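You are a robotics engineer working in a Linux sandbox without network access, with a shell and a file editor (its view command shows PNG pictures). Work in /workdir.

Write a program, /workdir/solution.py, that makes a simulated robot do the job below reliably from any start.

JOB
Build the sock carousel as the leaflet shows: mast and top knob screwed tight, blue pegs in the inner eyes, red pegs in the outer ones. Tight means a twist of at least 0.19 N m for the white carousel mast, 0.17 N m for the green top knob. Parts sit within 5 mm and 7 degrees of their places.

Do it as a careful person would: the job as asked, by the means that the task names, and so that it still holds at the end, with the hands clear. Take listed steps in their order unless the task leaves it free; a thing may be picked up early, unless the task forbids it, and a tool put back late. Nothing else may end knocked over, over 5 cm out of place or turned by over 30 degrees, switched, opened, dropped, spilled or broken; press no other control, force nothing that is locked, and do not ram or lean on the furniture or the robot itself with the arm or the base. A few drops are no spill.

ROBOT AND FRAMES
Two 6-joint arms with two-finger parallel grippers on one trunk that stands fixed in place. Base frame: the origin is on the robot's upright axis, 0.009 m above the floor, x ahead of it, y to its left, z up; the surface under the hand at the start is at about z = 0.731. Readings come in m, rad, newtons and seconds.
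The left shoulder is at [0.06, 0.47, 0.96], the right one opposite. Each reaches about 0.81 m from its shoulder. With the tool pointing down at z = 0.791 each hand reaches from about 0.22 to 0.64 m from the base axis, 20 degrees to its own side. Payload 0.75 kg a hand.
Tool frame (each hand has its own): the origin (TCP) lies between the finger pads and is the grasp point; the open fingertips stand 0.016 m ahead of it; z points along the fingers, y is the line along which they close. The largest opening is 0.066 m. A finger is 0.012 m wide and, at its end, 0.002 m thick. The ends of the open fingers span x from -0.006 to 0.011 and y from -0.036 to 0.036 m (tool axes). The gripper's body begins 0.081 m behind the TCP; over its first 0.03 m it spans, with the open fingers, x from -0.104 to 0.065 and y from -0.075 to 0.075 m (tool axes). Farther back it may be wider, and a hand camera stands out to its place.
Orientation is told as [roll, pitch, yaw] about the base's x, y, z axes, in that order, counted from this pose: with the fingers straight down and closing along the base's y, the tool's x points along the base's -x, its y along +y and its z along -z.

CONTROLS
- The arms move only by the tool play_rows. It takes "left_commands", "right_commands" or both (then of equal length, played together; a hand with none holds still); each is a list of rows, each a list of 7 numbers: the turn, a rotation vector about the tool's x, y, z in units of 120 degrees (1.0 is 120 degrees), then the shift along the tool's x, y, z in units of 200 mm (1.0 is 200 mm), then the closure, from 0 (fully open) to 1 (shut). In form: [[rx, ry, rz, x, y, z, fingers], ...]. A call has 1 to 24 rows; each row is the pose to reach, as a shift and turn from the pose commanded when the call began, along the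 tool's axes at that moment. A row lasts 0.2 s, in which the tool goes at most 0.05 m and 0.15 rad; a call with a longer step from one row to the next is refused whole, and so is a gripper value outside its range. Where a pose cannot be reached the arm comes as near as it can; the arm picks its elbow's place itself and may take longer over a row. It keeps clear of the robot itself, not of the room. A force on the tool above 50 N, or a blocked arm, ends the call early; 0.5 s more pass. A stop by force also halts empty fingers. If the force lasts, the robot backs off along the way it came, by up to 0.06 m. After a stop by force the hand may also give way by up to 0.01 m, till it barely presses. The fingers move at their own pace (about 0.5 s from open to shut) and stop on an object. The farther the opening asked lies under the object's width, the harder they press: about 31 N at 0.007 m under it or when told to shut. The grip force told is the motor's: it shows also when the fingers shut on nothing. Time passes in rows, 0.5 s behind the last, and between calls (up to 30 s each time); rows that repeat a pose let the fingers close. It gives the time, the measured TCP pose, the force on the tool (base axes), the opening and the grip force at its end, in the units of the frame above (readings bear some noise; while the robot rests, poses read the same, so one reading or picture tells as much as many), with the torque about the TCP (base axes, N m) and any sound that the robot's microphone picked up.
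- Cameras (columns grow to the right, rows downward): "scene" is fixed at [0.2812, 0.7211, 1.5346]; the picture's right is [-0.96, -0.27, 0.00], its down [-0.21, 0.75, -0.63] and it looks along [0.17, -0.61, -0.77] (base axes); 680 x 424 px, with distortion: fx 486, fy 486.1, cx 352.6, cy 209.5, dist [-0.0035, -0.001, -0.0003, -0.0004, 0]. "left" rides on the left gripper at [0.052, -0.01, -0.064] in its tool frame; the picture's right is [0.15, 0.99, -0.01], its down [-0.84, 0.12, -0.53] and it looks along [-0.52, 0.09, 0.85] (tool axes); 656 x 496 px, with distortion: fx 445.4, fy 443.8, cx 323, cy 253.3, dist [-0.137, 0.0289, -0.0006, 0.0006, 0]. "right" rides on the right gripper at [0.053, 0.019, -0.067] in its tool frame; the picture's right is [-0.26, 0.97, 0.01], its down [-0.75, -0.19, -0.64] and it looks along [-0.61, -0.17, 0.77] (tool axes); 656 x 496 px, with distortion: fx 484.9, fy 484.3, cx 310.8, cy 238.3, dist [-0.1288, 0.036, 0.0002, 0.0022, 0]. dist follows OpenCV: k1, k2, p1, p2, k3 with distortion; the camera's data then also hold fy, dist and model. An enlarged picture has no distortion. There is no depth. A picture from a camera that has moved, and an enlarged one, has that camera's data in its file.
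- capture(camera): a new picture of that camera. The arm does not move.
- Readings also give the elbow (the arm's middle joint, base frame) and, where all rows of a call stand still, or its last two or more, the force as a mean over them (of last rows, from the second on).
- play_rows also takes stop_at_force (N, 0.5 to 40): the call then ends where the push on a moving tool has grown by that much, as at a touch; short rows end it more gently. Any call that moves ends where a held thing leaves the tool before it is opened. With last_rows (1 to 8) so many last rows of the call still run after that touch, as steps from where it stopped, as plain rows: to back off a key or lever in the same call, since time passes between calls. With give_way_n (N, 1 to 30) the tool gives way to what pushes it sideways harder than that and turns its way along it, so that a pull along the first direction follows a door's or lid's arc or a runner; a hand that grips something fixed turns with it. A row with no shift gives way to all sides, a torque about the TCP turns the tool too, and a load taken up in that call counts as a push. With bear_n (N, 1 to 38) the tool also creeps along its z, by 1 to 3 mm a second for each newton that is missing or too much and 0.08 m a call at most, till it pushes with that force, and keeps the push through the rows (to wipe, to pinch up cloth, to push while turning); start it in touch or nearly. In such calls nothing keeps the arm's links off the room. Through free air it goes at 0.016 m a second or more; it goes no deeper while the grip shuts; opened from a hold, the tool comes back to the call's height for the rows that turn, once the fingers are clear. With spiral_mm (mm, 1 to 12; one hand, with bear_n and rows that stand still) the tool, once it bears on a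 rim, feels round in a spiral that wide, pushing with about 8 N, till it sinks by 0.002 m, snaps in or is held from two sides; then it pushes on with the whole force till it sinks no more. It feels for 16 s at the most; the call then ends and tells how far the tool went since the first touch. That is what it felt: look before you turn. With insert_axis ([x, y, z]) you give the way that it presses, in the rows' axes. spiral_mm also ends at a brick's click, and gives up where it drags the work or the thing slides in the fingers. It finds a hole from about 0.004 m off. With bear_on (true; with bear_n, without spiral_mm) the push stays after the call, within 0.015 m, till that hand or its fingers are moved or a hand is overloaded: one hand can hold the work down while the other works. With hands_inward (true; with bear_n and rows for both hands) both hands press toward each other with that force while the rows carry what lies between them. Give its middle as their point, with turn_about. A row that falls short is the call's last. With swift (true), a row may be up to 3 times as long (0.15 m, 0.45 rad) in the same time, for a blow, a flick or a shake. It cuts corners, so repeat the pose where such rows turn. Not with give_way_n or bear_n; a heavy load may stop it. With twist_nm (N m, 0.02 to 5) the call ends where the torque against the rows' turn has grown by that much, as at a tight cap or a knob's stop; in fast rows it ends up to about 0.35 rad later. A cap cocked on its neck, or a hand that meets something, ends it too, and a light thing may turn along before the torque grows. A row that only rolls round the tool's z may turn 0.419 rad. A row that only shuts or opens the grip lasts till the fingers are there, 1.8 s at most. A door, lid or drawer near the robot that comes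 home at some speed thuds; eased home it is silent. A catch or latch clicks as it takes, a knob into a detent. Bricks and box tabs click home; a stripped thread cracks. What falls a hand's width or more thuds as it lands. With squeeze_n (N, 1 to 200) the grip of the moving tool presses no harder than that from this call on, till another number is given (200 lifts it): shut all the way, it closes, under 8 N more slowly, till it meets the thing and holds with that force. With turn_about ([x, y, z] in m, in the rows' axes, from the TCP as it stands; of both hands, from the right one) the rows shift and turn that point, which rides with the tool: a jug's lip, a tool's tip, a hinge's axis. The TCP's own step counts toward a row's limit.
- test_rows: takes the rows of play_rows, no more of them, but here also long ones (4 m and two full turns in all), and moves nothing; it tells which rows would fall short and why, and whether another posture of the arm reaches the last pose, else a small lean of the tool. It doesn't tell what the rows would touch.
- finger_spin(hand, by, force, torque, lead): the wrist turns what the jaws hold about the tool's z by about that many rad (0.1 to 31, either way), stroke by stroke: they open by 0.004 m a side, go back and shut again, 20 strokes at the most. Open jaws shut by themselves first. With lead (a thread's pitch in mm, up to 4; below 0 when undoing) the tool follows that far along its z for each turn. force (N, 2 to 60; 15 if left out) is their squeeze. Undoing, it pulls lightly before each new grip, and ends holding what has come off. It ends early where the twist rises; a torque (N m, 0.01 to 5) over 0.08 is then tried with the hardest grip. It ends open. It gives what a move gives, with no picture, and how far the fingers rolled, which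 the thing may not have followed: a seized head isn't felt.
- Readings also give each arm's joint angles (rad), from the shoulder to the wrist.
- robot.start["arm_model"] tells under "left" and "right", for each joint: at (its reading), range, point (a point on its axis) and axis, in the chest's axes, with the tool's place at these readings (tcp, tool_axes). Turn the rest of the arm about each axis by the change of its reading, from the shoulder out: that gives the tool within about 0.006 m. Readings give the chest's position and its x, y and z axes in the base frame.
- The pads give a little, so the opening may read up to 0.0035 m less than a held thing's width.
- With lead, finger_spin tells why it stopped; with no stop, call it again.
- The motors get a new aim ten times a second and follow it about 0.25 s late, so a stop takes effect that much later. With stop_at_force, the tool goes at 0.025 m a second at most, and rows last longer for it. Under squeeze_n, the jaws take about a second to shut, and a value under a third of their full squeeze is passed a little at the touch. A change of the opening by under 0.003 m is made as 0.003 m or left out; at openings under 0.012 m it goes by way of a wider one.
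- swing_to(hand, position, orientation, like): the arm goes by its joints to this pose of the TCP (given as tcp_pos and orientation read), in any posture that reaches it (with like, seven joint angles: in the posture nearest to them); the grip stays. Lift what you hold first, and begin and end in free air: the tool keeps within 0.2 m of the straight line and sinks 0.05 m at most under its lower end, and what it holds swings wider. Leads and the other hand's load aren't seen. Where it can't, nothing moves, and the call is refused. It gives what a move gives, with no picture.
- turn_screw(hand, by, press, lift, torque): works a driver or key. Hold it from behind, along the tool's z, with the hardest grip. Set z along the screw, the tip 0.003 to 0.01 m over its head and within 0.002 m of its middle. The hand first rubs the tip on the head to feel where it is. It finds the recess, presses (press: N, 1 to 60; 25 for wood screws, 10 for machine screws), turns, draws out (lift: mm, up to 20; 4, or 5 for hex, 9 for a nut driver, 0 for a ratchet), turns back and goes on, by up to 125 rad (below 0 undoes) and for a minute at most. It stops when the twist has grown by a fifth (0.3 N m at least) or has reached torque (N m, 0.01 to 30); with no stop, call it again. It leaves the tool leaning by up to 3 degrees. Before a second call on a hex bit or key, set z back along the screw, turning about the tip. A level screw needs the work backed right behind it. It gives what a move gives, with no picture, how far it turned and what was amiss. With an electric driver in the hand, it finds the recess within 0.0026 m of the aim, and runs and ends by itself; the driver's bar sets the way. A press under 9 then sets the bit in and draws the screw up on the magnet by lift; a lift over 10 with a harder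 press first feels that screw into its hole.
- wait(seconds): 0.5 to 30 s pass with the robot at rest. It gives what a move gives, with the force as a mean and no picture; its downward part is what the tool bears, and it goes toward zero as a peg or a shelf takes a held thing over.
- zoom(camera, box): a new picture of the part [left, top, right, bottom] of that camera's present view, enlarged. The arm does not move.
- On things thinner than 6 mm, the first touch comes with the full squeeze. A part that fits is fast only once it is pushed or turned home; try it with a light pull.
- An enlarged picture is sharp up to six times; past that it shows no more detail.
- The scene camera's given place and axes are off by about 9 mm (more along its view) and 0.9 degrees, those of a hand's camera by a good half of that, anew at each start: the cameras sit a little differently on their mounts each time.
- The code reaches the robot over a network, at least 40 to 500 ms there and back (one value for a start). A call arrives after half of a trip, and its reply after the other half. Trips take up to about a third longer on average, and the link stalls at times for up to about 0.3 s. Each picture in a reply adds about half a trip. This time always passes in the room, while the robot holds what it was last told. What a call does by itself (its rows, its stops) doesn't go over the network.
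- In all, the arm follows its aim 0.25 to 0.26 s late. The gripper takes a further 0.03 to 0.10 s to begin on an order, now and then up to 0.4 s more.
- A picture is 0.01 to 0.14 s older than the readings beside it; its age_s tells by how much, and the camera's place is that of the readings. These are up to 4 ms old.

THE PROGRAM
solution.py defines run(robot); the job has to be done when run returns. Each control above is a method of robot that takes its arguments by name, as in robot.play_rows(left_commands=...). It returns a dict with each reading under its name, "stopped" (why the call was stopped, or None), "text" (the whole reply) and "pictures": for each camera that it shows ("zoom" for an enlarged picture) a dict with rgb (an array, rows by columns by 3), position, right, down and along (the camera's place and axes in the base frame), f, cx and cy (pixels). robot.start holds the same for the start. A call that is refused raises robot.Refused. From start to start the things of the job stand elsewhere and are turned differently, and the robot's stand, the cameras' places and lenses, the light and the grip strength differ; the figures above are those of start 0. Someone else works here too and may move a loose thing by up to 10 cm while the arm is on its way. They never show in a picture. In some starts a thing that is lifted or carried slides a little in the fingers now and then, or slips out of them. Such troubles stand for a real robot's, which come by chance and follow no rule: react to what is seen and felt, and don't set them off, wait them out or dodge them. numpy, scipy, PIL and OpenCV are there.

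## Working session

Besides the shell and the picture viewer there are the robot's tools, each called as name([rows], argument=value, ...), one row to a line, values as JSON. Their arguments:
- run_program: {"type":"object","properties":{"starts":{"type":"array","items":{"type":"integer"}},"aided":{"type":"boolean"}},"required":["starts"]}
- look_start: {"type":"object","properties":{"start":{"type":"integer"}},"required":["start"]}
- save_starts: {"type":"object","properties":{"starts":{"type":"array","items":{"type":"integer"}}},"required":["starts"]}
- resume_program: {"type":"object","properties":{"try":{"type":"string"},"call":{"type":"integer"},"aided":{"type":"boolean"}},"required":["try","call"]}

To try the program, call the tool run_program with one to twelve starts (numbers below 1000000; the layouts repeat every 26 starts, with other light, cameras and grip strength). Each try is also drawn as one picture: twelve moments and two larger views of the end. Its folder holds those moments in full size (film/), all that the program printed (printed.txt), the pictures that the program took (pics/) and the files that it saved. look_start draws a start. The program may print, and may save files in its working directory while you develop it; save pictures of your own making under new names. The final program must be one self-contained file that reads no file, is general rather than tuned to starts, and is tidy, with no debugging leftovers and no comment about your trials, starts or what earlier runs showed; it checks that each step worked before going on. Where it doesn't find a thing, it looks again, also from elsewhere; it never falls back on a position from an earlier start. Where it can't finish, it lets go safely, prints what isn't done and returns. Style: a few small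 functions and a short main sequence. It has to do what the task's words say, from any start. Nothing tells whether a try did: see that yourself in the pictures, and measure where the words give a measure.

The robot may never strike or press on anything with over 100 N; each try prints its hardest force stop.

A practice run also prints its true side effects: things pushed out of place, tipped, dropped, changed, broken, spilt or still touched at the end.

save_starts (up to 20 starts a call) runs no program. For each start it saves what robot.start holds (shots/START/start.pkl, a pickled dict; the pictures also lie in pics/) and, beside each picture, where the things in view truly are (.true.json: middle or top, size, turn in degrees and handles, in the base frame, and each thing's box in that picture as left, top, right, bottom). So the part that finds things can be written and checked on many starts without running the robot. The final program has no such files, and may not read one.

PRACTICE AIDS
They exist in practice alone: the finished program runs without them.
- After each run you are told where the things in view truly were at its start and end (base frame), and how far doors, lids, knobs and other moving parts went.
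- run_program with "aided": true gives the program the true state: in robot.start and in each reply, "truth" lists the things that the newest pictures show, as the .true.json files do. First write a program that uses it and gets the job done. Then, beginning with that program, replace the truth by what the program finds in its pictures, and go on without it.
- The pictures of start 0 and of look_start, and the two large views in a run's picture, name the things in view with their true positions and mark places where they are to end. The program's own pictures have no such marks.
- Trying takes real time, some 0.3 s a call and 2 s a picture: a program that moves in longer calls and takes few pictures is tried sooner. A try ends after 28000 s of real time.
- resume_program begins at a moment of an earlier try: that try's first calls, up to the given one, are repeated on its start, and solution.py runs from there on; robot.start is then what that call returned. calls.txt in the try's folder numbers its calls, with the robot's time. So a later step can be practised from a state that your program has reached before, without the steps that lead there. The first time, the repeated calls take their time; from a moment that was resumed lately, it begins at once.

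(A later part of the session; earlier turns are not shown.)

```bash
cd /workdir; cat src/50_* src/55_* src/60_*
```

```text
# ---------------------------------------------------------------- one hand

OPEN = 66 * MM
PARKED, OVER_TRAY = np.array([[-0.2, -0.6, 2.0, 0, 1.5, 0], [0.45, 0.1, 1.2, 0, 1.7, 0]])
SAG = np.array([0, 2.2, 1.55, 0, 0, 0]) / 1000
STIFFNESS = np.array([43, 265, 227, 78, 37, 10])
FRICTION = np.array([2.4, 5.5, 3.4, 1.5, 2.3, 3.5]) / 1000


def eased(count):
    return 0.5 - 0.5 * np.cos(np.pi * np.arange(1, count + 1) / count)


class Hand:
    """An arm with its gripper and camera. Poses and joint angles are the true ones unless called otherwise."""

    def __init__(self, robot, side, last_reply):
        self.robot, self.side, self.reply = robot, side, last_reply
        data = robot.start["pictures"][side]
        axes = Rotation.from_matrix(np.c_[data["right"], data["down"], data["along"]]).as_matrix()
        self.mount = self.told_mount = inv(self.told_pose()) @ frame(axes, data["position"])
        self.offsets, self.trim, self.colour_cast = np.zeros(6), np.zeros(6), np.array([0, -0.05])
        self.aim, self.goal, self.opening = self.told_pose(), self.joints, OPEN
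        self.load, self.hold, self.width, self.stopped = None, None, None, None

    def read(self, name):
        return np.array(self.reply[f"{self.side}_{name}"])

    def told_pose(self):
        return frame(Rotation.from_euler("xyz", self.read("orientation")).as_matrix() @ DOWN, self.read("tcp_pos"))

    def motor_joints(self):
        return inverse(self.side, self.told_pose())

    @property
    def joints(self):
        return self.motor_joints() + self.offsets

    @property
    def tool(self):
        return forward(self.side, self.joints)

    @property
    def gap(self):
        return float(self.read("finger_gap"))

    @property
    def parked(self):
        return (OVER_TRAY if self.load else PARKED) * MIRROR[self.side]

    def holds(self):
        return bool(self.load) and self.gap > self.width - 7 * MM

    def command(self, q, step):
        """The pose to ask for so that the soft joints, moving by that step, come to these angles."""
        fore = 4.54 * np.sin(q[1] + q[2])
        load = np.array([0, 7.84 * np.sin(q[1]) + 1.41 * np.cos(q[1]) + fore, fore, 0, 0, 0])
        way = np.clip(step / (0.05 * abs(step[:5]).max() + 1e-6), -1, 1)
        return forward(self.side, q - self.offsets + self.trim - SAG * load + way * (FRICTION + 0.0008 * abs(load)))

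    def play(self, aims, **options):
        """Plays rows to these commanded poses; returns whether it got to the end."""
        rows = []
        for begin, end in zip([self.aim, *aims], aims):
            step = inv(begin) @ end
            rolls = norm(step[:3, 3]) + norm(step[:2, 2]) < 1e-7
            count = 1 + int(max(norm(step[:3, 3]) / 0.048, norm(rotvec(step)) / (0.41 if rolls else 0.147)))
            rows.extend(blend(begin, end, np.arange(1, count + 1) / count))
        for first in range(0, len(rows), 24):
            steps = inv(self.aim) @ rows[first:first + 24]
            numbers = np.c_[rotvec(steps) / (120 * DEG), steps[:, :3, 3] / 0.2, [1 - self.opening / OPEN] * len(steps)]
            self.reply.update(self.robot.play_rows(**{self.side + "_commands": numbers.tolist()}, **options))
            self.aim, self.stopped = self.aim @ steps[-1], self.reply["stopped"]
            if self.stopped:
                self.aim, self.goal = self.told_pose(), self.joints
                break
        if self.load and not self.holds():
            raise Failed("the part slipped out of the fingers")
        return not self.stopped

    def anchor(self):
        """Rows only give steps: this makes the commanded pose known again. Not for use near the other hand."""
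        axes = self.aim[:3, :3] @ DOWN
        orientation = np.array([np.arctan2(axes[2, 1], axes[2, 2]), -np.arcsin(np.clip(axes[2, 0], -1, 1)), heading(axes[:, 0])])
        self.reply.update(self.robot.swing_to(hand=self.side, position=self.aim[:3, 3].tolist(), orientation=orientation.tolist(),
                                              like=self.read("joint angles").tolist()))

    def follow(self, path, **options):
        aims = [self.command(q, step) for q, step in zip(path, np.diff([self.goal, *path], axis=0))]
        self.goal = path[-1]
        return self.play(aims, **options)

    def travel(self, path):
        """Moves along a path of the joints at an even speed."""
        poses = forward(self.side, path)
        steps = inv(poses[:-1]) @ poses[1:]
        rows = np.cumsum([0, *np.maximum(norm(steps[:, :3, 3], axis=1) / 0.03, norm(rotvec(steps), axis=1) / 0.095)])
        times = rows[-1] * eased(3 + int(rows[-1]))
        return self.follow(np.column_stack([np.interp(times, rows, angles) for angles in path.T]))

    def slide(self, pose, pace=12 * MM):
        """Moves straight, by about that much a row."""
        begin = forward(self.side, self.goal)
        step = inv(begin) @ pose
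        count = 2 + int((norm(step[:3, 3]) + 0.2 * norm(rotvec(step))) / pace)
        path = inverse(self.side, blend(begin, pose, eased(count)))
        if joint_room(path[-1]) < -0.12 or abs(np.diff([self.goal, *path], axis=0)).max() > 1:
            raise Failed("a pose is out of reach")
        return self.follow(path)

    def settle(self, pose, tolerance, point):
        """Repeats a move until that point of the tool is near enough, and makes up for a load that holds the joints back."""
        for patience in np.arange(8) * 0.25 * MM:
            if norm((apply(self.tool, point) - apply(pose, point)) * [1, 1, 0.6]) < tolerance + patience:
                return True
            self.goal = before = self.joints
            self.follow([inverse(self.side, pose)])
            if self.load and norm((self.tool - forward(self.side, before))[:3, 3]) < 0.4 * MM:
                self.trim += np.clip(0.6 * (self.goal - self.joints), -0.003, 0.003)
        return False

    def press(self, force, way=-Z, pose=None):
        """Pushes with about that force from where the tool stands, or through the pose; with 0 the arm rests without strain."""
        before, self.goal = [self.joints] * 2 if pose is None else inverse(self.side, shift([-MM * way, 0 * way]) @ pose)
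        frames = np.array([shift(SHOULDER[self.side]), *chain(self.side, self.goal)])
        torques = np.cross(apply(frames[6], PAD * Z) - frames[:6, :3, 3], force * way)
        self.trim = np.einsum("ni,nij,nj->n", torques, frames[:6, :3, :3], JOINT_AXES) / STIFFNESS
        return self.play([self.command(self.goal, self.goal - before)] * 2)

    def grip(self, opening, **options):
        self.opening = np.clip(opening, 0, OPEN)
        self.play([self.aim], **options)

    def capture(self):
        if self.load:
            self.load.pose = self.tool @ self.hold
        return Picture(self, self.robot.capture(camera=self.side)["pictures"][self.side])


# ---------------------------------------------------------------- the bench, and moving about over it

class Bench:
    """The hands, and what is known of the table and the things on it."""

    def __init__(self, robot):
        last_reply = dict(robot.start)
        self.hands = [Hand(robot, side, last_reply) for side in SHOULDER]
        self.errors = (Failed, robot.Refused)
        self.height, self.table = 0.75, np.ones(GRID)
        self.fixtures, self.loose, self.built = [Body(TRUNK, "black", np.eye(4))], [], []
        self.trays, self.tray_regions = [], {}
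        self.not_home, self.peg_force = {}, 18
        self.setbacks, self.patience = 0, 14

    @property
    def foot(self):
        return self.built[0]

    def bodies(self, *but):
        loads = [hand.load for hand in self.hands if hand.load]
        return [body for body in self.fixtures + self.trays + self.loose + self.built + loads if body not in but]

    def in_view(self, *but):
        return self.bodies(*but) + [body for hand in self.hands if hand.load for body in fingers(hand.tool, hand.gap)]

    def model(self, step):
        return Body(step.shape, step.colour, np.eye(4), self.foot.scale)

    def build_in(self, part, seat):
        self.built.append(part)
        self.not_home[part] = seat

    def empty_hands(self):
        return [hand for hand in self.hands if not hand.load]

    def holder(self):
        return next((hand for hand in self.hands if hand.load), None)

    def other(self, hand):
        return self.hands[hand is self.hands[0]]

    def nearest_hand(self, point):
        return min(self.hands, key=lambda hand: norm(point - SHOULDER[hand.side]))

    def within_table(self, points):
        return look_up(self.table, cells_of(points[..., :2] - CORNER))


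def of_kind(bodies, step):
    return [body for body in bodies if (body.shape, body.colour) == (step.shape, step.colour)]


def hand_balls(hand, q, gap, with_load):
    """Centres and radii of balls that cover the fingers, the gripper, its cameras, the forearm and the load."""
    balls = [(0, y, -92, 27) for y in (-54, -27, 0, 27, 54)] + [(55, hand.mount[1, 3] / MM, -75, 23)]
    balls += [(-80, 0, -130, 42), (-40, 0, -112, 28), (0, 0, -130, 40), (0, 0, -170, 40)]
    for sign, z in itertools.product((1, -1), (15.2, 11, 5, -3, -14, -28, -45, -62)):
        sections = finger(sign, gap / MM).sections / MM
        length, radius, x, y = (np.interp(z, sections[:, 0], column) for column in sections.T[2:])
        balls += [(x + k * (length - radius), y, z, radius) for k in (-1, 0, 1)]
    if hand.load and with_load:
        outside = hand.load.at(hand.hold).to_world(hand.load.shape.edges[:, 0]) / MM
        balls += [(*point, 3) for point in outside[::len(outside) // 30]]
    balls, frames = np.array(balls) * MM, chain(hand.side, q)
    forearm = apply(frames[2], np.outer(np.arange(6), -0.05 * Z))
    return np.concatenate([apply(frames[5], balls[:, :3]), forearm], -2), np.r_[balls[:, 3], [0.04] * 6]


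def room_at(bench, hand, points, ignored=(), planning=False):
    """How far the points are from everything but this hand and its load. Plans leave out an idle other hand."""
    room = np.minimum(points[..., 2] - bench.height + MM, 0.07)
    for body in bench.bodies(hand.load, *ignored):
        local = body.to_local(points.reshape(-1, 3)).reshape(points.shape)
        near = np.maximum(body.shape.low - local, local - body.shape.high).max(-1) < room
        room[near] = np.minimum(room[near], body.shape.distance(local[near]) * body.scale)
    other = bench.other(hand)
    if other.load or not planning:
        centres, radii = hand_balls(other, other.goal, other.gap, with_load=False)
        room = np.minimum(room, (cdist(points.reshape(-1, 3), centres) - 1.25 * radii).min(1).reshape(room.shape))
    return room


def clearance(bench, hand, q, gap):
    centres, radii = hand_balls(hand, q, gap, with_load=True)
    return np.min(room_at(bench, hand, centres) - radii, -1)


def effort(bench, hand, poses, gap, ignored=()):
    """How awkward each series of tool poses is; infinite where it is out of reach or in collision."""
    q = inverse(hand.side, poses)
    able = (joint_room(q).min(-1) > 0.03) & (abs(np.diff(q, axis=-2)).max((-1, -2), initial=0) < 0.9)
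    q, costs = q[able], np.full(able.shape, np.inf)
    if able.any():
        centres, radii = hand_balls(hand, q, gap, with_load=False)
        room, wanted = room_at(bench, hand, centres, ignored, planning=True).min(-2) - radii, 7 * MM + radii / 2
        strain = 1.5 * ramp(q[..., 2], 1.1, 0.45) ** 2 + ramp(q[..., 4], 0.7, 0.2) + abs(q) @ [0, 0, 0, 0.15, 0, 0.05]
        strain = strain.mean(-1) + ramp(joint_room(q).min(-1), 0.15, 0)
        crowding = np.sum((np.maximum(wanted - room, 0) / (22 * MM)) ** 2, -1) + 3 * ramp(room.min(-1), 3 * MM, -MM)
        costs[able] = np.where(room.min(-1) > -0.5 * MM, strain + crowding, np.inf)
    return costs + random.uniform(0, 0.3 * min(bench.setbacks, 3), costs.shape)


def route(bench, hand, begin, goal):
    """A path of the joints that keeps clear of things and keeps a load over the table, and by how much it fails to."""
    shares = np.linspace(0, 1, 36)
    straight = begin + np.outer(shares, goal - begin)
    detours, trials = np.sin(np.pi * np.outer(shares, [1, 2, 3])) / [1, 2, 3], np.zeros((1, 3, 6))
    for spread in np.geomspace(0.3, 0.08, 8):
        paths = straight + detours @ trials
        room, tool = clearance(bench, hand, paths, max(hand.gap, hand.opening)), forward(hand.side, paths)[..., :3, 3]
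        wanted = np.minimum(*[room[0, k] + 0.25 * norm(tool - tool[0, k], axis=-1) for k in (0, -1)]).clip(None, 25 * MM)
        lack = np.maximum(wanted - room, 0) / (10 * MM) + 50 * np.maximum(min(0, joint_room(straight).min()) - joint_room(paths), 0)
        faults = np.sum(lack ** 2 + (0.1 * ramp(bench.within_table(tool), 0.04, 0) if hand.load else 0), 1)
        best = np.argmin(faults + norm(trials, axis=(1, 2)))
        if faults[best] < 0.7:
            break
        trials = trials[best] + np.r_[0 * trials[:1], random.normal(0, spread, (40, 3, 6)) * [0.6, 1, 1, 0.5, 1, 0.2]]
    collides = room[best].min() < min(0, room[0, 0], room[0, -1]) - 3 * MM
    return paths[best], np.inf if collides else faults[best]


def go(bench, hand, goal):
    """Moves to these joint angles directly or, if that is clearer, by way of the parking place."""
    if abs(goal - hand.goal).max() < 1e-3:
        return
    path, fault = route(bench, hand, hand.goal, goal)
    if fault > 0.7:
        legs, faults = zip(route(bench, hand, hand.goal, hand.parked), route(bench, hand, hand.parked, goal))
        if sum(faults) < fault:
            path, fault = np.vstack(legs), sum(faults)
    if fault == np.inf:
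        raise Failed("there is no clear way for the arm")
    if not hand.travel(path):
        raise Failed(f"the {hand.side} arm was stopped: {hand.stopped}")
    if norm((hand.tool - bench.other(hand).tool)[:3, 3]) > 0.3:
        hand.anchor()


def park(bench, hand):
    go(bench, hand, hand.parked)


def go_to(bench, hand, pose):
    if not bench.other(hand).load:
        park(bench, bench.other(hand))
    go(bench, hand, inverse(hand.side, pose))


# ---------------------------------------------------------------- taking stock

def survey(bench):
    """Pictures of the table by the empty hands; after a setback they are taken from other places."""
    pictures = []
    for hand in bench.empty_hands():
        park(bench, bench.other(hand))
        hand.opening = OPEN
        for q in SURVEY * MIRROR[hand.side] + random.normal(0, 0.04 * min(bench.setbacks, 2), SURVEY.shape):
            if joint_room(q) > 0 and clearance(bench, hand, q, OPEN) > 20 * MM:
                go(bench, hand, q)
                pictures.append(hand.capture())
    return pictures


def look_around(bench, hand, point, count, slant=35 * DEG):
    """Close pictures of a point from so many sides, at about that angle from above."""
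    yaw, tilt, roll = np.array(combinations(range(0, 360, 20), range(5, 90, 20), range(0, 360, 45))) * DEG
    ahead = apply(hand.mount, np.array([0, -0.04, 0.22]))
    poses = shift(point) @ turn(Z, yaw) @ turn(Y, tilt) @ frame(DOWN) @ turn(Z, roll) @ shift(-ahead)
    sights, chosen = unit(apply(poses, hand.mount[:3, 3]) - point), []
    costs = effort(bench, hand, shift(np.r_[np.eye(3), -np.eye(3)] * 15 * MM) @ poses[:, None], OPEN)
    costs += 5 * ramp(abs(angle_between(sights, Z) - slant), 10 * DEG, 45 * DEG)
    on_the_way = point + np.linspace(0.03 * sights, 0.2 * sights, 18)
    costs += 5 * ramp(room_at(bench, hand, on_the_way, planning=True).min(0), 8 * MM, 0)
    while len(chosen) < count and costs.min() < np.inf:
        chosen.append(costs.argmin())
        costs += 5 * ramp(angle_between(sights, sights[chosen[-1]]), 1.3 * slant, 0)
    hand.opening, pictures = OPEN, []
    while chosen:
        chosen.sort(key=lambda k: norm(inverse(hand.side, poses[k]) - hand.goal))
        go_to(bench, hand, poses[chosen.pop(0)])
        pictures.append(hand.capture())
    return pictures


def shows_well(bench, picture, body, point):
    return picture.shows(point, border=25) and outline(body, picture, bench.bodies() + picture.covers)[1].sum() > 30


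def find_foot(bench, pictures, scale, scale_slack):
    model = Body(FOOT, "green", np.eye(4), scale)
    for poses in itertools.islice(guesses(model, pictures, np.arange(0.72, 0.81, VOXEL), bench.table > 0, bench.fixtures), 3):
        foot, slack = model.at(poses[0]), (0, 0, 0, 0.02, 0.02, 0.02, scale_slack)
        fit([foot], pictures, reach=10 * MM, slack=slack)
        if fit([foot], pictures, slack=slack).share > 0.4:
            return foot
    raise Failed("the foot is not to be found")


def get_bearings(bench):
    """Calibrates the arms and finds the table, the leaflet, the trays, the foot and the parts."""
    pictures = survey(bench)
    leaflet = find_leaflet(calibrate(bench.hands, pictures))
    for hand, sheet in itertools.product(bench.hands, leaflet):
        white_balance(hand, pictures, sheet)
    bench.fixtures[1:] = leaflet
    foot = find_foot(bench, pictures, 1.0, 0.1)
    bench.built, bench.height = [foot], foot.point()[2]
    bench.table = find_table(plan_view(pictures, bench.height + 4 * MM), foot)
    find_parts(bench, pictures)
    peg_side = np.sign(sum(part.core[1] - foot.core[1] for part in bench.loose if part.shape is PEG))
    for shape, side in ((PEG_TRAY, peg_side), (ARM_TRAY, -peg_side)):
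        bench.tray_regions[shape] = (bench.table > 9 * MM) & (side * (CELLS[..., 1] - foot.core[1]) > 0.08)
    find_trays(bench, pictures)


def find_trays(bench, pictures):
    view = plan_view(pictures, bench.height + 9 * MM)
    bench.trays = [find_tray(view, region, shape, bench.foot) for shape, region in bench.tray_regions.items()]


def centre_holders(bench):
    """Corrects the place of the pegs' tray by the pegs that hang in its holders."""
    tray = next(tray for tray in bench.trays if tray.shape is PEG_TRAY)
    necks = np.reshape([part.point(z=60) for part in bench.loose if part.shape is PEG and part.upright], (-1, 1, 3))
    misses = necks - tray.to_world(HOLDERS * MM)
    misses = misses[(norm(misses, axis=2) < 18 * MM) & (misses[..., 2] > -3 * MM)]
    if len(misses):
        displace([tray], shift(np.median(misses, 0) * [1, 1, 0]))


def search_heights(bench):
    return np.arange(bench.height, max(bench.height + 0.15, *(part.core[2] + 0.06 for part in bench.built)), VOXEL)


def find_parts(bench, pictures):
    bench.loose = []
    for step in STEPS:
        count = COUNT[step.shape] - len(of_kind(bench.bodies(), step))
        if count > 0:
            bench.loose += find(bench.model(step), count, pictures, search_heights(bench), bench.table > 0, bench.bodies())


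def find_carousel(bench, pictures):
    """Finds where the carousel stands and how it is turned."""
    displace(bench.built, shift(find_foot(bench, pictures, bench.foot.scale, 0).point() - bench.foot.point()))
    spins, scores = about(bench.foot.point(), turn(Z, np.arange(0, 360, 3) * DEG)), 0
    for part, p in itertools.product(bench.built, pictures):
        points = apply(spins, part.to_world(part.shape.inside))
        scores += np.sum(p.likeness(part.colour, sample(p.rgb, p.project(points))) * p.shows(points), 1)
    displace(bench.built, spins[scores.argmax()])
    fit(bench.built, pictures, reach=8 * MM, slack=CAROUSEL_SLACK)


def take_stock(bench, step):
    """Finds the carousel anew and, with empty hands, also what is in the seats of this step and all loose parts."""
    pictures, model = survey(bench), bench.model(step)
    if bench.holder():
        return find_carousel(bench, pictures)
    bench.built, bench.not_home = [part for part in bench.built if not of_kind([part], step)], {}
    find_carousel(bench, pictures)
    supposed = {model.at(resting_pose(seat, step, model)): seat for seat in free_seats(bench, step)}
    bench.loose = [*supposed, *(part for part in bench.loose if not any(map(part.overlaps, supposed)))]
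    for part, seat in supposed.items():
        if look_into(bench, step, seat, part):
            bench.build_in(part, seat)
    find_trays(bench, pictures)
    find_parts(bench, pictures)


def inspect(bench, part):
    """Makes sure from close by how a part lies."""
    pictures = look_around(bench, bench.nearest_hand(part.core), part.core, 5)
    near = (bench.table > 0) & (norm(CELLS - part.core[:2], axis=2) < 0.09 + part.core[2] - bench.height)
    found = find(part, 1, pictures, search_heights(bench), near, bench.bodies(part))
    if not found:
        raise Failed("a part is not where it seemed to be")
    slid_or_reversed = about(part.shape.core, turn(X, np.array([[0], [np.pi]]))) @ shift(np.outer(range(-16, 17, 8), MM * Z))
    trials = map(part.at, found[0].place(np.vstack(slid_or_reversed)))
    part.pose = max(trials, key=lambda trial: fit([trial], pictures, bench.bodies(part), 5 * MM).count).pose
    part.share = 1.0


CAROUSEL_SLACK = (0, 0, 0.1, 0.01, 0.01, 0.002, 0)


def slack_of(part):
    return 0.07, 0.07, 0.7 if part.shape is PEG else 0.1, 0.005, 0.005, 0.002, 0


def locate(bench, part, pictures, pivot=None, slack=None):
    """Measures a loose or held part anew."""
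    seen, pivot = part.at(part.pose), part.core if pivot is None else pivot
    if best_fit([seen], pictures, bench.in_view(part), slack or slack_of(part), pivot) < 0.4:
        raise Failed("a part is not where it was")
    part.pose = seen.pose


def locate_carousel(bench, part, pictures):
    """Measures the carousel anew; returns that part of it as it sits within its play, if that can be seen."""
    share, seen = best_fit(bench.built, pictures, bench.in_view(), CAROUSEL_SLACK, bench.foot.point()), part.at(part.pose)
    if best_fit([seen], pictures, bench.in_view(part), (0.003, 0.015, 0.03, 0.002, 0.002, 0.001, 0), part.point()) > 0.4:
        return seen
    if share < 0.45:
        raise Failed("the carousel is not where it was")
    return part.at(part.pose)


def is_in_seat(bench, step, seat, part, pictures):
    """Whether the pictures show the part in that seat; if so, it is measured there."""
    seen = seat._replace(base=locate_carousel(bench, seat.base, pictures))
    trials = [part.at(shift(height * Z) @ resting_pose(seen, step, part)) for height in np.arange(-step.rise, 6 * MM, 5 * MM)]
    guided = *slack_of(part)[:3], 0.3 * MM, 0.3 * MM, 4 * MM, 0
    matches = [fit([trial], pictures, bench.in_view(part), slack=guided, pivot=entry(seen, step, trial)) for trial in trials]
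    match, best = max(zip(matches, trials), key=lambda pair: pair[0].count)
    if match.share < 0.5 or not sits_in(best, seen.base.place(seat.pose), step.rise):
        return False
    measured, straight = seat.base.pose @ inv(seen.base.pose) @ best.pose, resting_pose(seat, step, best)
    part.pose = measured if part.shape is PEG else shift(np.clip((measured - straight)[2, 3], -step.rise, 0) * Z) @ straight
    return True


def look_into(bench, step, seat, part):
    point = entry(seat, step, part)
    return is_in_seat(bench, step, seat, part, look_around(bench, bench.nearest_hand(point), point, 2, 55 * DEG))
```

```bash
cd /workdir; cat src/65_* src/90_*
```

```text
# ---------------------------------------------------------------- planning how a part gets to its seat

Seat = namedtuple("Seat", "base pose")
Move = namedtuple("Move", "cost hand body pose width")
NO_MOVE = Move(np.inf, None, None, None, None)
LIFT, STAND_OFF, HOVER, PLAY = 90 * MM, 60 * MM, 25 * MM, 12 * MM
HAND_OVER = 12


def cheapest(moves):
    return min(moves, key=lambda move: move.cost, default=NO_MOVE)


def spun_like(pose, model, keyed):
    """The pose; unless it is keyed, turned about its axis to come nearest to the model."""
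    apart = pose[:3, :3].T @ model[:3, :3]
    return pose if keyed else pose @ turn(Z, np.arctan2(apart[1, 0] - apart[0, 1], apart[0, 0] + apart[1, 1]))


def sits_in(part, pose, rise=0.0):
    """Whether the part has that pose, or stands about the rise over it."""
    apart = inv(pose) @ part.place(SYMMETRY[part.shape])
    apart = apart[norm(rotvec(apart), axis=1).argmin()]
    miss = apply(apart, part.shape.core) - part.shape.core
    askew = norm(rotvec(apart)) if part.shape is ARM else angle_between(apart[:3, 2], Z)
    return norm(miss[:2]) < 4 * MM and -5 * MM < miss[2] < 3.5 * MM + 1.5 * rise and askew < (7 + rise / MM) * DEG


def resting_pose(seat, step, part):
    """The pose nearest to its present one in which the part rests in the seat."""
    poses = seat.base.place(seat.pose @ shift(step.rise * Z) @ SYMMETRY[part.shape])
    return spun_like(poses[np.argmax(poses[:, :3, 2] @ part.axis)], part.pose, keyed=part.shape is ARM)


def entry(seat, step, part):
    """The seat's mouth or, once the part has sunk past it, the point under it at the part's height."""
    mouth = seat.base.place(seat.pose @ shift((step.rise + step.depth) * Z))[:3, 3]
    return np.r_[mouth[:2], min(mouth[2], part.core[2])]


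def free_seats(bench, step):
    return [Seat(base, pose) for base in bench.built if base.shape is step.base for pose in step.seats
            if not any(sits_in(part, base.place(pose), step.rise) for part in of_kind(bench.built, step))]


def grip_poses(part, grip):
    return part.place(SYMMETRY[part.shape] @ grip.pose) @ shift(-PAD)


def plan_take(bench, hand, part, grip, lift=LIFT):
    poses, width = grip_poses(part, grip), grip.width * part.scale
    way = [poses @ shift(-STAND_OFF * k * Z) for k in (1, 0.4, 0)] + [shift(lift * k * Z) @ poses for k in (0.4, 1)]
    costs = effort(bench, hand, np.stack(way, -3), min(width + PLAY, OPEN)) + 3 * abs(poses[:, 2, 1]) + grip.cost
    return Move(costs.min(), hand, part, poses[costs.argmin()], width)


def seated_poses(bench, step, seat):
    """The poses that a part may have when it is let go. The hub is to face the hand that puts in the arms."""
    if step.shape is not HUB:
        return seat.base.place(seat.pose @ shift(step.rise * Z) @ SYMMETRY[step.shape])
    arms = [part.core for part in bench.loose if part.shape is ARM] or [seat.base.core]
    facing = heading(seat.base.point() - SHOULDER[bench.nearest_hand(np.mean(arms, 0)).side]) - seat.base.yaw
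    return seat.base.place(seat.pose @ turn(Z, facing + sum(combinations(range(0, 360, 90), (-20, 0, 20))) * DEG))


def plan_put(bench, hand, step, hold, width):
    moves = []
    for seat in free_seats(bench, step):
        poses = seated_poses(bench, step, seat) @ inv(hold)
        way = [shift(height * Z) @ poses for height in (step.depth + HOVER + 10 * MM, step.depth / 2, 0)]
        costs = effort(bench, hand, np.stack(way + [poses @ shift(-STAND_OFF * 0.7 * Z)], -3), min(width + PLAY * 0.7, OPEN))
        costs += 1.5 * ramp(bench.within_table(seat.base.place(seat.pose)[:3, 3]), 0.03, 0)
        moves.append(Move(costs.min(), hand, seat, poses[costs.argmin()], width))
    return cheapest(moves)


def cost_of_putting(bench, hand, step, part, grip):
    hold = inv(grip_poses(part, grip)[0]) @ part.pose
    return min(plan_put(bench, hand, step, hold, grip.width * part.scale).cost, HAND_OVER)


def plan_transfer(bench, step):
    """The best way to take one of the step's parts such that it can also be put on."""
    best = NO_MOVE
    for grip, hand in itertools.product(sorted(GRIPS[step.shape], key=lambda grip: grip.cost), bench.hands):
        take = cheapest(plan_take(bench, hand, part, grip) for part in of_kind(bench.loose, step) if grip.cost < best.cost)
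        if take.cost < best.cost:
            best = cheapest([best, take._replace(cost=take.cost + cost_of_putting(bench, hand, step, take.body, grip))])
    return best


def plan_hand_over(bench, giver, step):
    """Where the giver is to hold its load, and how the other hand is to take it there."""
    taker, part, before = bench.other(giver), giver.load, (giver.goal, giver.load.pose)
    places = random.uniform([0.25, -0.2, bench.height + 0.12], [0.55, 0.2, bench.height + 0.38], (4000, 3))
    poses = frame(Rotation.from_quat(random.normal(size=(4000, 4))).as_matrix(), places)
    costs = effort(bench, giver, np.stack([poses, poses @ shift(-STAND_OFF * Z)], 1), OPEN)
    costs += 9 * ramp(room_at(bench, giver, apply(poses @ giver.hold, part.shape.around[:30]), planning=True).min(1), 0.04, 0.02)
    costs += 3 * ramp(bench.within_table(places), 0.1, 0) + random.uniform(0, 1, len(poses))
    ways = [grip._replace(cost=grip.cost + cost_of_putting(bench, taker, step, part, grip)) for grip in GRIPS[part.shape]]
    best, offer = NO_MOVE, None
    for k in costs.argsort()[:min(40, np.sum(costs < 5))]:
        giver.goal, part.pose = inverse(giver.side, poses[k]), poses[k] @ giver.hold
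        take = cheapest(plan_take(bench, taker, part, grip, lift=0) for grip in ways if grip.cost < best.cost)
        if take.cost < best.cost:
            best, offer = take, poses[k]
    giver.goal, part.pose = before
    if offer is None:
        raise Failed("the part cannot be brought to a seat")
    return offer, best


def best_spin(bench, plan):
    """The angle by which to turn the carousel first, if that makes the planned move much easier."""
    costs = {0: plan().cost}
    if costs[0] > 1.6 and any(part.shape is ARM for part in bench.built):
        for angle in np.array([-135, -90, -45, 45, 90, 135, 180]) * DEG:
            spin = about(bench.foot.point(), turn(Z, angle))
            costs[angle] = 0.8 + 0.1 * abs(angle) + 0.1 * plan_spin(bench, angle).cost
            displace(bench.built, spin)
            costs[angle] += plan().cost
            displace(bench.built, inv(spin))
    return min(costs, key=costs.get)


def arc(bench, angle, count):
    return about(bench.foot.point(), turn(Z, angle * np.r_[0, eased(count)]))


def plan_lead(bench, parts, ways, motions):
    """The best of these ways to grip one of these parts of the carousel and lead it through the motions."""
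    moves, motions = [], np.r_[motions, shift(40 * MM * Z) @ motions[-1:]]
    for hand, part, grip in itertools.product(bench.empty_hands(), parts, ways):
        poses, width = grip_poses(part, grip), grip.width * part.scale
        costs = effort(bench, hand, np.stack([poses @ shift(-STAND_OFF * Z), poses], 1), width + PLAY) + grip.cost
        costs += effort(bench, hand, motions @ poses[:, None], width + PLAY, bench.built)
        moves.append(Move(costs.min(), hand, part, poses[costs.argmin()], width))
    return cheapest(moves)


def plan_spin(bench, angle):
    return plan_lead(bench, [part for part in bench.built if part.shape is ARM], SPIN_GRIPS, arc(bench, angle, 9))


def free_floor(bench, *but):
    """For each cell, how far it is from the table's edge and from all that stands there."""
    points, taken = np.dstack([CELLS, np.full(GRID, bench.height)]), bench.table < 0
    for body in bench.bodies(*but):
        taken |= np.minimum(body.distance(points), body.distance(points + 8 * MM * Z)) < 0
    return VOXEL * ndimage.distance_transform_edt(~taken)


def plan_put_down(bench, hand):
    """The tool's pose with its load at rest on a free spot of the table."""
    part, room = hand.load, free_floor(bench, hand.load)
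    rests = turn(Z, random.uniform(0, 7, 5000)) @ random.choice(list(tippings(part)), 5000)
    lowest = apply(rests, part.shape.edges[::20, 0] * part.scale)[..., 2].min(1)
    cells = random.choice(np.argwhere(room > 0.035), 5000)
    poses = shift(np.c_[CORNER + VOXEL * cells, bench.height - lowest]) @ rests @ inv(hand.hold)
    costs = effort(bench, hand, np.stack([shift(LIFT * Z) @ poses, poses, poses @ shift(-STAND_OFF * Z)], 1), OPEN)
    costs += 3 * ramp(look_up(room, cells), 0.1, 0.035) + 5 * abs(poses[:, 1, 3]) - 3 * rests[:, 2, 2] ** 99
    if costs.min() == np.inf:
        raise Failed("there is no place to put the part down")
    return poses[costs.argmin()]


def best_stand(bench):
    """The way to slide the foot so that one hand stands upright over it and the other reaches it too, and the gain."""
    foot, ways = bench.foot, np.dstack([CELLS - bench.foot.point()[:2], np.zeros(GRID)])
    room = free_floor(bench, *bench.built) - FOOT.high[0] * foot.scale
    on_the_way = look_up(room, cells_of(np.linspace(foot.point()[:2], CELLS, 12) - CORNER))
    near, far = np.sort([norm(CELLS - shoulder[:2], axis=2) for shoulder in SHOULDER.values()], 0)
    costs = (np.maximum(near - 0.49, 0) / 0.04) ** 2 + (np.maximum(far - 0.57, 0) / 0.07) ** 2 + norm(ways, axis=2)
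    costs += 2 * ramp(room, 25 * MM, 5 * MM) ** 2 + 100 * (on_the_way.min(0) < np.minimum(on_the_way[0] - VOXEL, 8 * MM))
    gain = look_up(costs, cells_of(foot.point()[:2] - CORNER)) - costs.min()
    return ways[np.unravel_index(costs.argmin(), GRID)], gain


# ---------------------------------------------------------------- the job

def is_done(bench, step):
    return len(of_kind(bench.built, step)) == COUNT[step.shape] and not of_kind(bench.not_home, step)


def fetch(bench, step):
    """Picks up a part for this step; returns the hand that holds it."""
    if step.shape is MAST:
        bring_foot_in_reach(bench)
    for part in of_kind(bench.loose, step):
        if part.share < (0.45 if part.upright else 1):
            inspect(bench, part)
    centre_holders(bench)
    move = turn_to_suit(bench, lambda: plan_transfer(bench, step))
    pick_up(bench, move)
    return move.hand


def advance(bench, step):
    """Puts the step's next part on or, if that is done, brings it home."""
    if not bench.not_home:
        return put_on(bench, choose_seat(bench, bench.holder() or fetch(bench, step), step), step)
    part, seat = next(iter(bench.not_home.items()))
    if step.shape is PEG:
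        press_home(bench, step, part, seat)
    elif step.shape in SCREW_GRIPS:
        screw_home(bench, part, seat)
    part.pose = resting_pose(bench.not_home.pop(part), step._replace(rise=0), part)


def retighten(bench):
    """Pressing the pegs in may turn the mast back a little; a twist on the knob goes through both threads."""
    knob = next(part for part in bench.built if part.shape is KNOB)
    screw_home(bench, knob, Seat(knob, np.eye(4)), strokes=0)


def free_hands(bench, keep_load):
    for hand in bench.hands:
        if hand.holds() and not hand.stopped:
            if not keep_load:
                put_down(bench, hand)
        elif hand.load or clearance(bench, hand, hand.joints, hand.gap) < 15 * MM:
            let_go(hand)


def persist(bench, action, step=None):
    """Does it; after a setback in a step it frees the hands and looks at everything again, then it tries anew."""
    for bench.setbacks in itertools.count():
        try:
            if bench.setbacks and step:
                free_hands(bench, keep_load=bench.setbacks % 2 == 1)
                take_stock(bench, step)
            return action()
        except bench.errors as error:
            print(f"Setback ({step.name if step else 'finding the parts'}): {error}")
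            bench.patience -= 1
            if bench.setbacks == 6 or not bench.patience:
                raise


def raise_hands(bench):
    for hand in bench.hands:
        hand.travel(np.linspace(hand.goal, hand.goal - [0, 0.25, 0, 0, 0, 0], 9))


def run(robot):
    bench = Bench(robot)
    try:
        raise_hands(bench)
        persist(bench, lambda: get_bearings(bench))
        for step in STEPS:
            while not is_done(bench, step):
                persist(bench, lambda: advance(bench, step), step)
        persist(bench, lambda: retighten(bench), STEPS[-1])
        print("The carousel is built.")
    except bench.errors as error:
        left = [step.name for step in STEPS if not is_done(bench, step)] + ["the last check of tightness"]
        print(f"Giving up: {error}. Not done: {', '.join(left)}.")
        with contextlib.suppress(*bench.errors):
            free_hands(bench, keep_load=False)
    for hand in bench.hands:
        with contextlib.suppress(*bench.errors):
            park(bench, hand)
```

```bash
cd /workdir; cat src/70_*
```

```text
# ---------------------------------------------------------------- handling the parts

def approach(bench, move):
    """Brings the open fingers round the body, which is measured anew on the way."""
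    if move.cost == np.inf:
        raise Failed("no hand can get at the part")
    hand, body, planned = move.hand, move.body, move.body.pose
    hand.opening = min(move.width + PLAY, OPEN)
    go_to(bench, hand, move.pose @ shift(-STAND_OFF * Z))
    for back in (25 * MM, 0):
        with contextlib.suppress(Failed if body is bench.other(hand).load else ()):
            (locate_carousel if body in bench.built else locate)(bench, body, [hand.capture()])
        goal = spun_like(body.pose, planned, keyed=body.shape in (HUB, ARM)) @ inv(planned) @ move.pose
        if not back:
            hand.settle(goal @ shift(-24 * MM * Z), 0.6 * MM + 0.1 * (hand.opening - move.width), PAD)
        hand.slide(goal @ shift(-back * Z))
    if not hand.settle(goal, 1.2 * MM, PAD):
        raise Failed("something is in the fingers' way")


def shut_on(hand, width, squeeze=200):
    hand.grip(0, squeeze_n=squeeze)
    if not -6 * MM < hand.gap - width < 3 * MM:
        raise Failed("the fingers did not close on the part")


def let_go(hand):
    """Opens the fingers a little and draws them back."""
    hand.load = None
    hand.press(0)
    hand.grip(hand.gap + PLAY)
    hand.slide(hand.tool @ shift(-STAND_OFF * 0.7 * Z))


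def check_load(bench, hand):
    """Measures how the part lies in the fingers, where it mostly swings about their line; returns the picture."""
    picture, part, swing = hand.capture(), hand.load, np.pad(abs(hand.hold[1, :3]), (0, 4))
    slack = np.array([0.025, 0.025, 0.5 if part.shape is PEG else 0.025, 1.5 * MM, 1.5 * MM, 1.5 * MM, 0])
    try:
        locate(bench, part, [picture], apply(hand.tool, PAD), tuple(slack + 0.05 * swing))
    except Failed:
        locate(bench, part, [picture], apply(hand.tool, PAD), tuple(slack + 0.25 * swing))
    hand.hold = inv(hand.tool) @ part.pose
    return picture


def watch_load(bench, hand, point):
    """Pictures by the other hand, shifted so that both hands agree on where the part is gripped."""
    pictures = look_around(bench, bench.other(hand), point, 2, 55 * DEG)
    check_load(bench, hand)
    locate(bench, hand.load, pictures, apply(hand.tool, PAD))
    mismatch = shift(apply(hand.tool, PAD) - apply(hand.load.pose @ inv(hand.hold), PAD))
    for picture in pictures:
        picture.camera = mismatch @ picture.camera
        displace(picture.covers, mismatch)
    displace([hand.load], mismatch)
    hand.hold = inv(hand.tool) @ hand.load.pose
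    return pictures


def measure_seat(bench, move, step):
    """Measures the held part and the seat in the same pictures; returns the seat as seen."""
    hand, seat = move.hand, move.body
    pictures = [check_load(bench, hand)]
    point = entry(seat, step, hand.load)
    if not shows_well(bench, pictures[0], seat.base, point):
        pictures = watch_load(bench, hand, point)
    return seat._replace(base=locate_carousel(bench, seat.base, pictures))


def has_entered(bench, move, step, left):
    """In doubt it goes by the height left to the hand. A peg is never drawn back: it would pull the carousel over."""
    try:
        seat, part = measure_seat(bench, move, step), move.hand.load
    except Failed:
        return left < 3 * MM or step.shape is PEG
    aside, left = norm(part.to_local(entry(seat, step, part))[:2]), (part.pose - resting_pose(seat, step, part))[2, 3]
    return aside < np.clip(0.3 * step.depth, 3.5 * MM, 8 * MM) and left < max(3.5 * MM, 0.45 * step.depth)


def take(bench, move):
    hand = move.hand
    approach(bench, move)
    hold = inv(hand.tool) @ move.body.pose
    shut_on(hand, move.width)
    hand.load, hand.hold, hand.width = move.body, hold, move.width


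def pick_up(bench, move):
    take(bench, move)
    bench.loose.remove(move.body)
    move.hand.slide(shift(LIFT * Z) @ move.hand.tool)
    check_load(bench, move.hand)


def hand_over(bench, giver, step):
    offer, move = plan_hand_over(bench, giver, step)
    go_to(bench, giver, offer)
    giver.load.pose = offer @ giver.hold
    take(bench, move)
    let_go(giver)
    check_load(bench, move.hand)


def lower(hand, goal):
    """Goes down to the goal in short steps for as long as nothing stops it; returns the height left."""
    left = hand.tool[2, 3] - goal[2, 3]
    while left > 0.8 * MM:
        hand.slide(shift(max(left - 11 * MM, -1.5 * MM) * Z) @ goal, 6 * MM)
        before, left = left, hand.tool[2, 3] - goal[2, 3]
        if before - left < 0.8 * MM:
            break
    return left


def line_up(bench, move, step, nudge):
    """Holds the part just over its seat; returns the tool's pose with the part in it."""
    hand, part = move.hand, move.hand.load
    for tolerance in (3, 3, 3.5, 4, 5, 6):
        goal = shift(nudge) @ resting_pose(measure_seat(bench, move, step), step, part) @ inv(hand.hold)
        above, tip = shift((step.depth * part.scale + 4 * MM) * Z) @ goal, hand.hold[:3, 3]
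        miss = apply(above, tip) - apply(hand.tool, tip)
        if norm(miss) < tolerance * MM and norm(rotvec(inv(above) @ hand.tool)) < tolerance * DEG:
            hand.settle(above, 0.7 * MM, tip)
            return goal
        if norm(miss[:2]) > 6 * MM:
            hand.slide(shift(max(-miss[2], 0) * Z) @ above)
        hand.slide(above)
        if not hand.settle(above, 1.8 * MM, tip):
            break
    raise Failed("the part would not line up with its seat")


def look_back(bench, hand, step, part):
    """Checks a part that has just been let go; in doubt it looks from two more sides."""
    seat, picture = bench.not_home[part], hand.capture()
    in_sight = all(shows_well(bench, picture, body, part.core) for body in (part, seat.base))
    if not (in_sight and is_in_seat(bench, step, seat, part, [picture]) or look_into(bench, step, seat, part)):
        raise Failed("the part did not stay in its seat")


def choose_seat(bench, hand, step):
    """The move that puts the hand's load on; where there is none, the other hand takes the load over."""
    for _ in range(3):
        move = turn_to_suit(bench, lambda: plan_put(bench, hand, step, hand.hold, hand.width))
        if move.cost < np.inf:
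            return move
        hand_over(bench, hand, step)
        hand = bench.other(hand)
    raise Failed("no seat is within reach")


def put_on(bench, move, step):
    hand, part, depth = move.hand, move.hand.load, step.depth * bench.foot.scale
    go_to(bench, hand, shift((depth + HOVER) * Z) @ move.pose)
    for nudge in np.array([0 * X, 0 * X, X, -X, Y, -Y]) * 1.8 * MM:
        goal = line_up(bench, move, step, apply(turn(Z, heading(move.pose[:3, 1]) + np.pi / 2), nudge))
        if has_entered(bench, move, step, lower(hand, goal)):
            break
        hand.slide(shift((depth + 8 * MM) * Z) @ goal)
    else:
        raise Failed("the part would not go in")
    part.pose = resting_pose(move.body, step, part)
    bench.build_in(part, move.body)
    let_go(hand)
    look_back(bench, hand, step, part)


def put_down(bench, hand):
    pose = plan_put_down(bench, hand)
    go_to(bench, hand, shift(LIFT * Z) @ pose)
    lower(hand, pose)
    hand.load.pose = hand.tool @ hand.hold
    bench.loose.append(hand.load)
    let_go(hand)


def spin_carousel(bench, angle):
    move = plan_spin(bench, angle)
    hand = move.hand
    approach(bench, move)
    hand.grip(move.width + 3 * MM)
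    spins = arc(bench, angle, 4 + int(abs(angle) / 0.07))
    arrived = hand.follow(inverse(hand.side, spins @ hand.tool))
    displace(bench.built, spins[-1])
    let_go(hand)
    locate_carousel(bench, move.body, [hand.capture()])
    if not arrived:
        raise Failed("the carousel would not turn")


def turn_to_suit(bench, plan):
    """Turns the carousel where that helps the move much; returns the move."""
    angle = best_spin(bench, plan)
    if angle:
        spin_carousel(bench, angle)
    return plan()


def drag_foot(bench, move, way):
    hand, most = move.hand, np.array([0.2, 0.03, 0.03, 0.08, 0.1, 0.05])
    approach(bench, move)
    shut_on(hand, move.width)
    for goal in inverse(hand.side, shift(np.outer(np.r_[eased(3 + int(norm(way) / 0.015)), 1, 1], way)) @ hand.tool):
        before = hand.tool
        hand.follow(np.linspace(hand.goal, goal, 4)[1:])
        if hand.gap < move.width - 7 * MM:
            break
        hand.trim = np.clip(hand.trim + 0.6 * (goal - hand.joints), -most, most)
        displace(bench.built, shift((hand.tool - before)[:3, 3] * [1, 1, 0]))
    let_go(hand)
    locate_carousel(bench, bench.foot, [hand.capture()])


def bring_foot_in_reach(bench):
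    for _ in range(3):
        way, gain = best_stand(bench)
        move = plan_lead(bench, [bench.foot], DRAG_GRIPS, shift(np.outer([0, 0.5, 1], way))) if gain > 0.6 else NO_MOVE
        if move.cost < np.inf:
            drag_foot(bench, move, way)


# ---------------------------------------------------------------- screwing and pressing home

SCREW_GRIPS = {MAST: (133, 34 * MM), KNOB: (12, 29 * MM)}
PITCH, STROKE, ROLL = 1.25 * MM, 5.4, np.eye(6)[5]
FULL_TWIST, LEAST_TWIST = 0.5, 0.26


def screw_pose(hand, part, roll):
    centre = part.point(z=SCREW_GRIPS[part.shape][0]) + PAD * Z
    return shift(centre) @ turn(Z, heading(centre - SHOULDER[hand.side])) @ frame(DOWN) @ turn(Z, roll)


def regrip(bench, hand, part, roll, squeeze):
    """Rolls the open hand back, centres it on the part and grips again."""
    width = SCREW_GRIPS[part.shape][1] * part.scale
    hand.press(0)
    hand.grip(width + PLAY)
    hand.follow([hand.goal + ROLL * share * (roll - hand.goal[5]) for share in np.linspace(0, 1, 4)])
    hand.anchor()
    hand.settle(screw_pose(hand, locate_carousel(bench, part, [hand.capture()]), roll), 0.8 * MM, PAD * Z)
    hand.press(0)
    shut_on(hand, width, squeeze)


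def run_down(hand):
    """One light stroke; returns whether the part still ran freely."""
    hand.press(11)
    return hand.follow(hand.goal + np.outer(np.linspace(0, STROKE, 41)[1:], ROLL), twist_nm=0.12)


def pull_tight(hand):
    """Bears down, so that the foot does not turn along, and twists in small steps; returns whether it got tight."""
    hand.press(24)
    twists = []
    for q in hand.goal + np.outer(np.arange(1, 60) * 0.015, ROLL):
        hand.follow([q] * 3)
        twists.append(hand.read("ft_torque")[2])
        if twists[-1] > FULL_TWIST:
            return True
    return np.mean(twists[-8:]) > LEAST_TWIST


def screw_home(bench, part, seat, strokes=16):
    bring_foot_in_reach(bench)
    hand = bench.nearest_hand(bench.foot.point())
    approach(bench, Move(0, hand, part, screw_pose(hand, part, -STROKE / 2), SCREW_GRIPS[part.shape][1] * part.scale))
    for _ in range(strokes):
        regrip(bench, hand, part, -STROKE / 2, 16)
        ran_freely = run_down(hand)
        left = (part.pose - seat.base.place(seat.pose))[2, 3]
        displace([part], shift(-min(left, PITCH * (hand.joints[5] + STROKE / 2) / (2 * np.pi)) * Z))
        if not ran_freely:
            break
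    regrip(bench, hand, part, -0.5, 200)
    is_tight = pull_tight(hand)
    let_go(hand)
    hand.slide(shift(30 * MM * Z) @ hand.tool)
    if not is_tight or not sits_in(locate_carousel(bench, part, [hand.capture()]), seat.base.place(seat.pose)):
        raise Failed("the part did not screw down tight")


def droop(seat, forces):
    """How an arm tilts under a push on its eye: first within its play, then by bending."""
    return about(seat.base.point(z=8), turn(seat.base.pose[:3, 1], np.interp(forces, [0, 3, 36], [0.5, 4, 13]) * DEG))


def bear_on(hand, seat, level, force):
    """Pushes along the eye, with the hand tilted like the arm; returns how far the hand sank."""
    pose, way, before = droop(seat, force) @ level, -droop(seat, force)[:3, :3] @ seat.base.axis, hand.tool
    hand.press(force, way, shift((before - pose)[:3, 3] @ way * way) @ pose)
    return (hand.tool - before)[:3, 3] @ way


def push_in(hand, seat, level, most):
    """Pushes harder whenever the peg stops sinking, up to that force, and eases off again."""
    force = 3
    while force <= most and not hand.stopped and norm(hand.read("force")) < 43 and (level - hand.tool)[2, 3] < 45 * MM:
        force += 3 * (bear_on(hand, seat, level, force) < 1.5 * MM)
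    for share in (0.4, 0.15, 0):
        bear_on(hand, seat, level, share * force)


def press_home(bench, step, peg, seat):
    """The eye grips the peg: it is pushed in as gently as will do, and set straight."""
    for pushes in range(5):
        if (peg.pose - seat.base.place(seat.pose))[2, 3] > 2.6 * MM:
            bench.peg_force = min(bench.peg_force + 6 * (pushes > 0), 36)
        elif angle_between(peg.axis, seat.base.axis + Z) < (3.5 + 0.3 * pushes) * DEG:
            break
        move = turn_to_suit(bench, lambda: plan_lead(bench, [peg], PRESS_GRIPS, droop(seat, [0, 15]) @ shift(-15 * MM * Z)))
        approach(bench, move)
        hand, home = move.hand, spun_like(seat.base.place(seat.pose), peg.pose, keyed=False)
        level = home @ inv(peg.pose) @ hand.tool
        shut_on(hand, move.width)
        push_in(hand, seat, level, bench.peg_force)
        peg.pose = home
        let_go(hand)
        look_back(bench, hand, step, peg)
    if not sits_in(peg, seat.base.place(seat.pose)):
        raise Failed("the peg would not go home")
```

```bash
cd /workdir; ls runs/045_start23 runs/045_start23/film; cat runs/045_start23/printed.txt; wc -l runs/045_start23/calls.txt; ls runs/045_start23/pics | wc -l
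```

```text
runs/045_start23:
calls.txt
film
film.png
pics
printed.txt
solution.py

runs/045_start23/film:
00_0s.png
01_42s.png
02_94s.png
03_135s.png
04_238s.png
05_373s.png
06_520s.png
07_798s.png
08_938s.png
09_1095s.png
10_1347s.png
11_1580s.png
Setback (green hub): the right arm was stopped: stopped in row 14 (right hand): the arm was blocked (hand on something outside); the commanded pose is now the measured one
Setback (green hub): a part is not where it was
Setback (green hub): the left arm was stopped: stopped in row 6 (left hand): the force on the tool passed its limit at 50 N (the readings are from after the stop); the commanded pose is now the measured one
Setback (green hub): no hand can get at the part
Setback (green hub): no hand can get at the part
Setback (green hub): no hand can get at the part
Setback (green hub): a part is not where it seemed to be
Giving up: a part is not where it seemed to be. Not done: green hub, white arms, green knob, blue pegs, red pegs, the last check of tightness.
754 runs/045_start23/calls.txt
394
```

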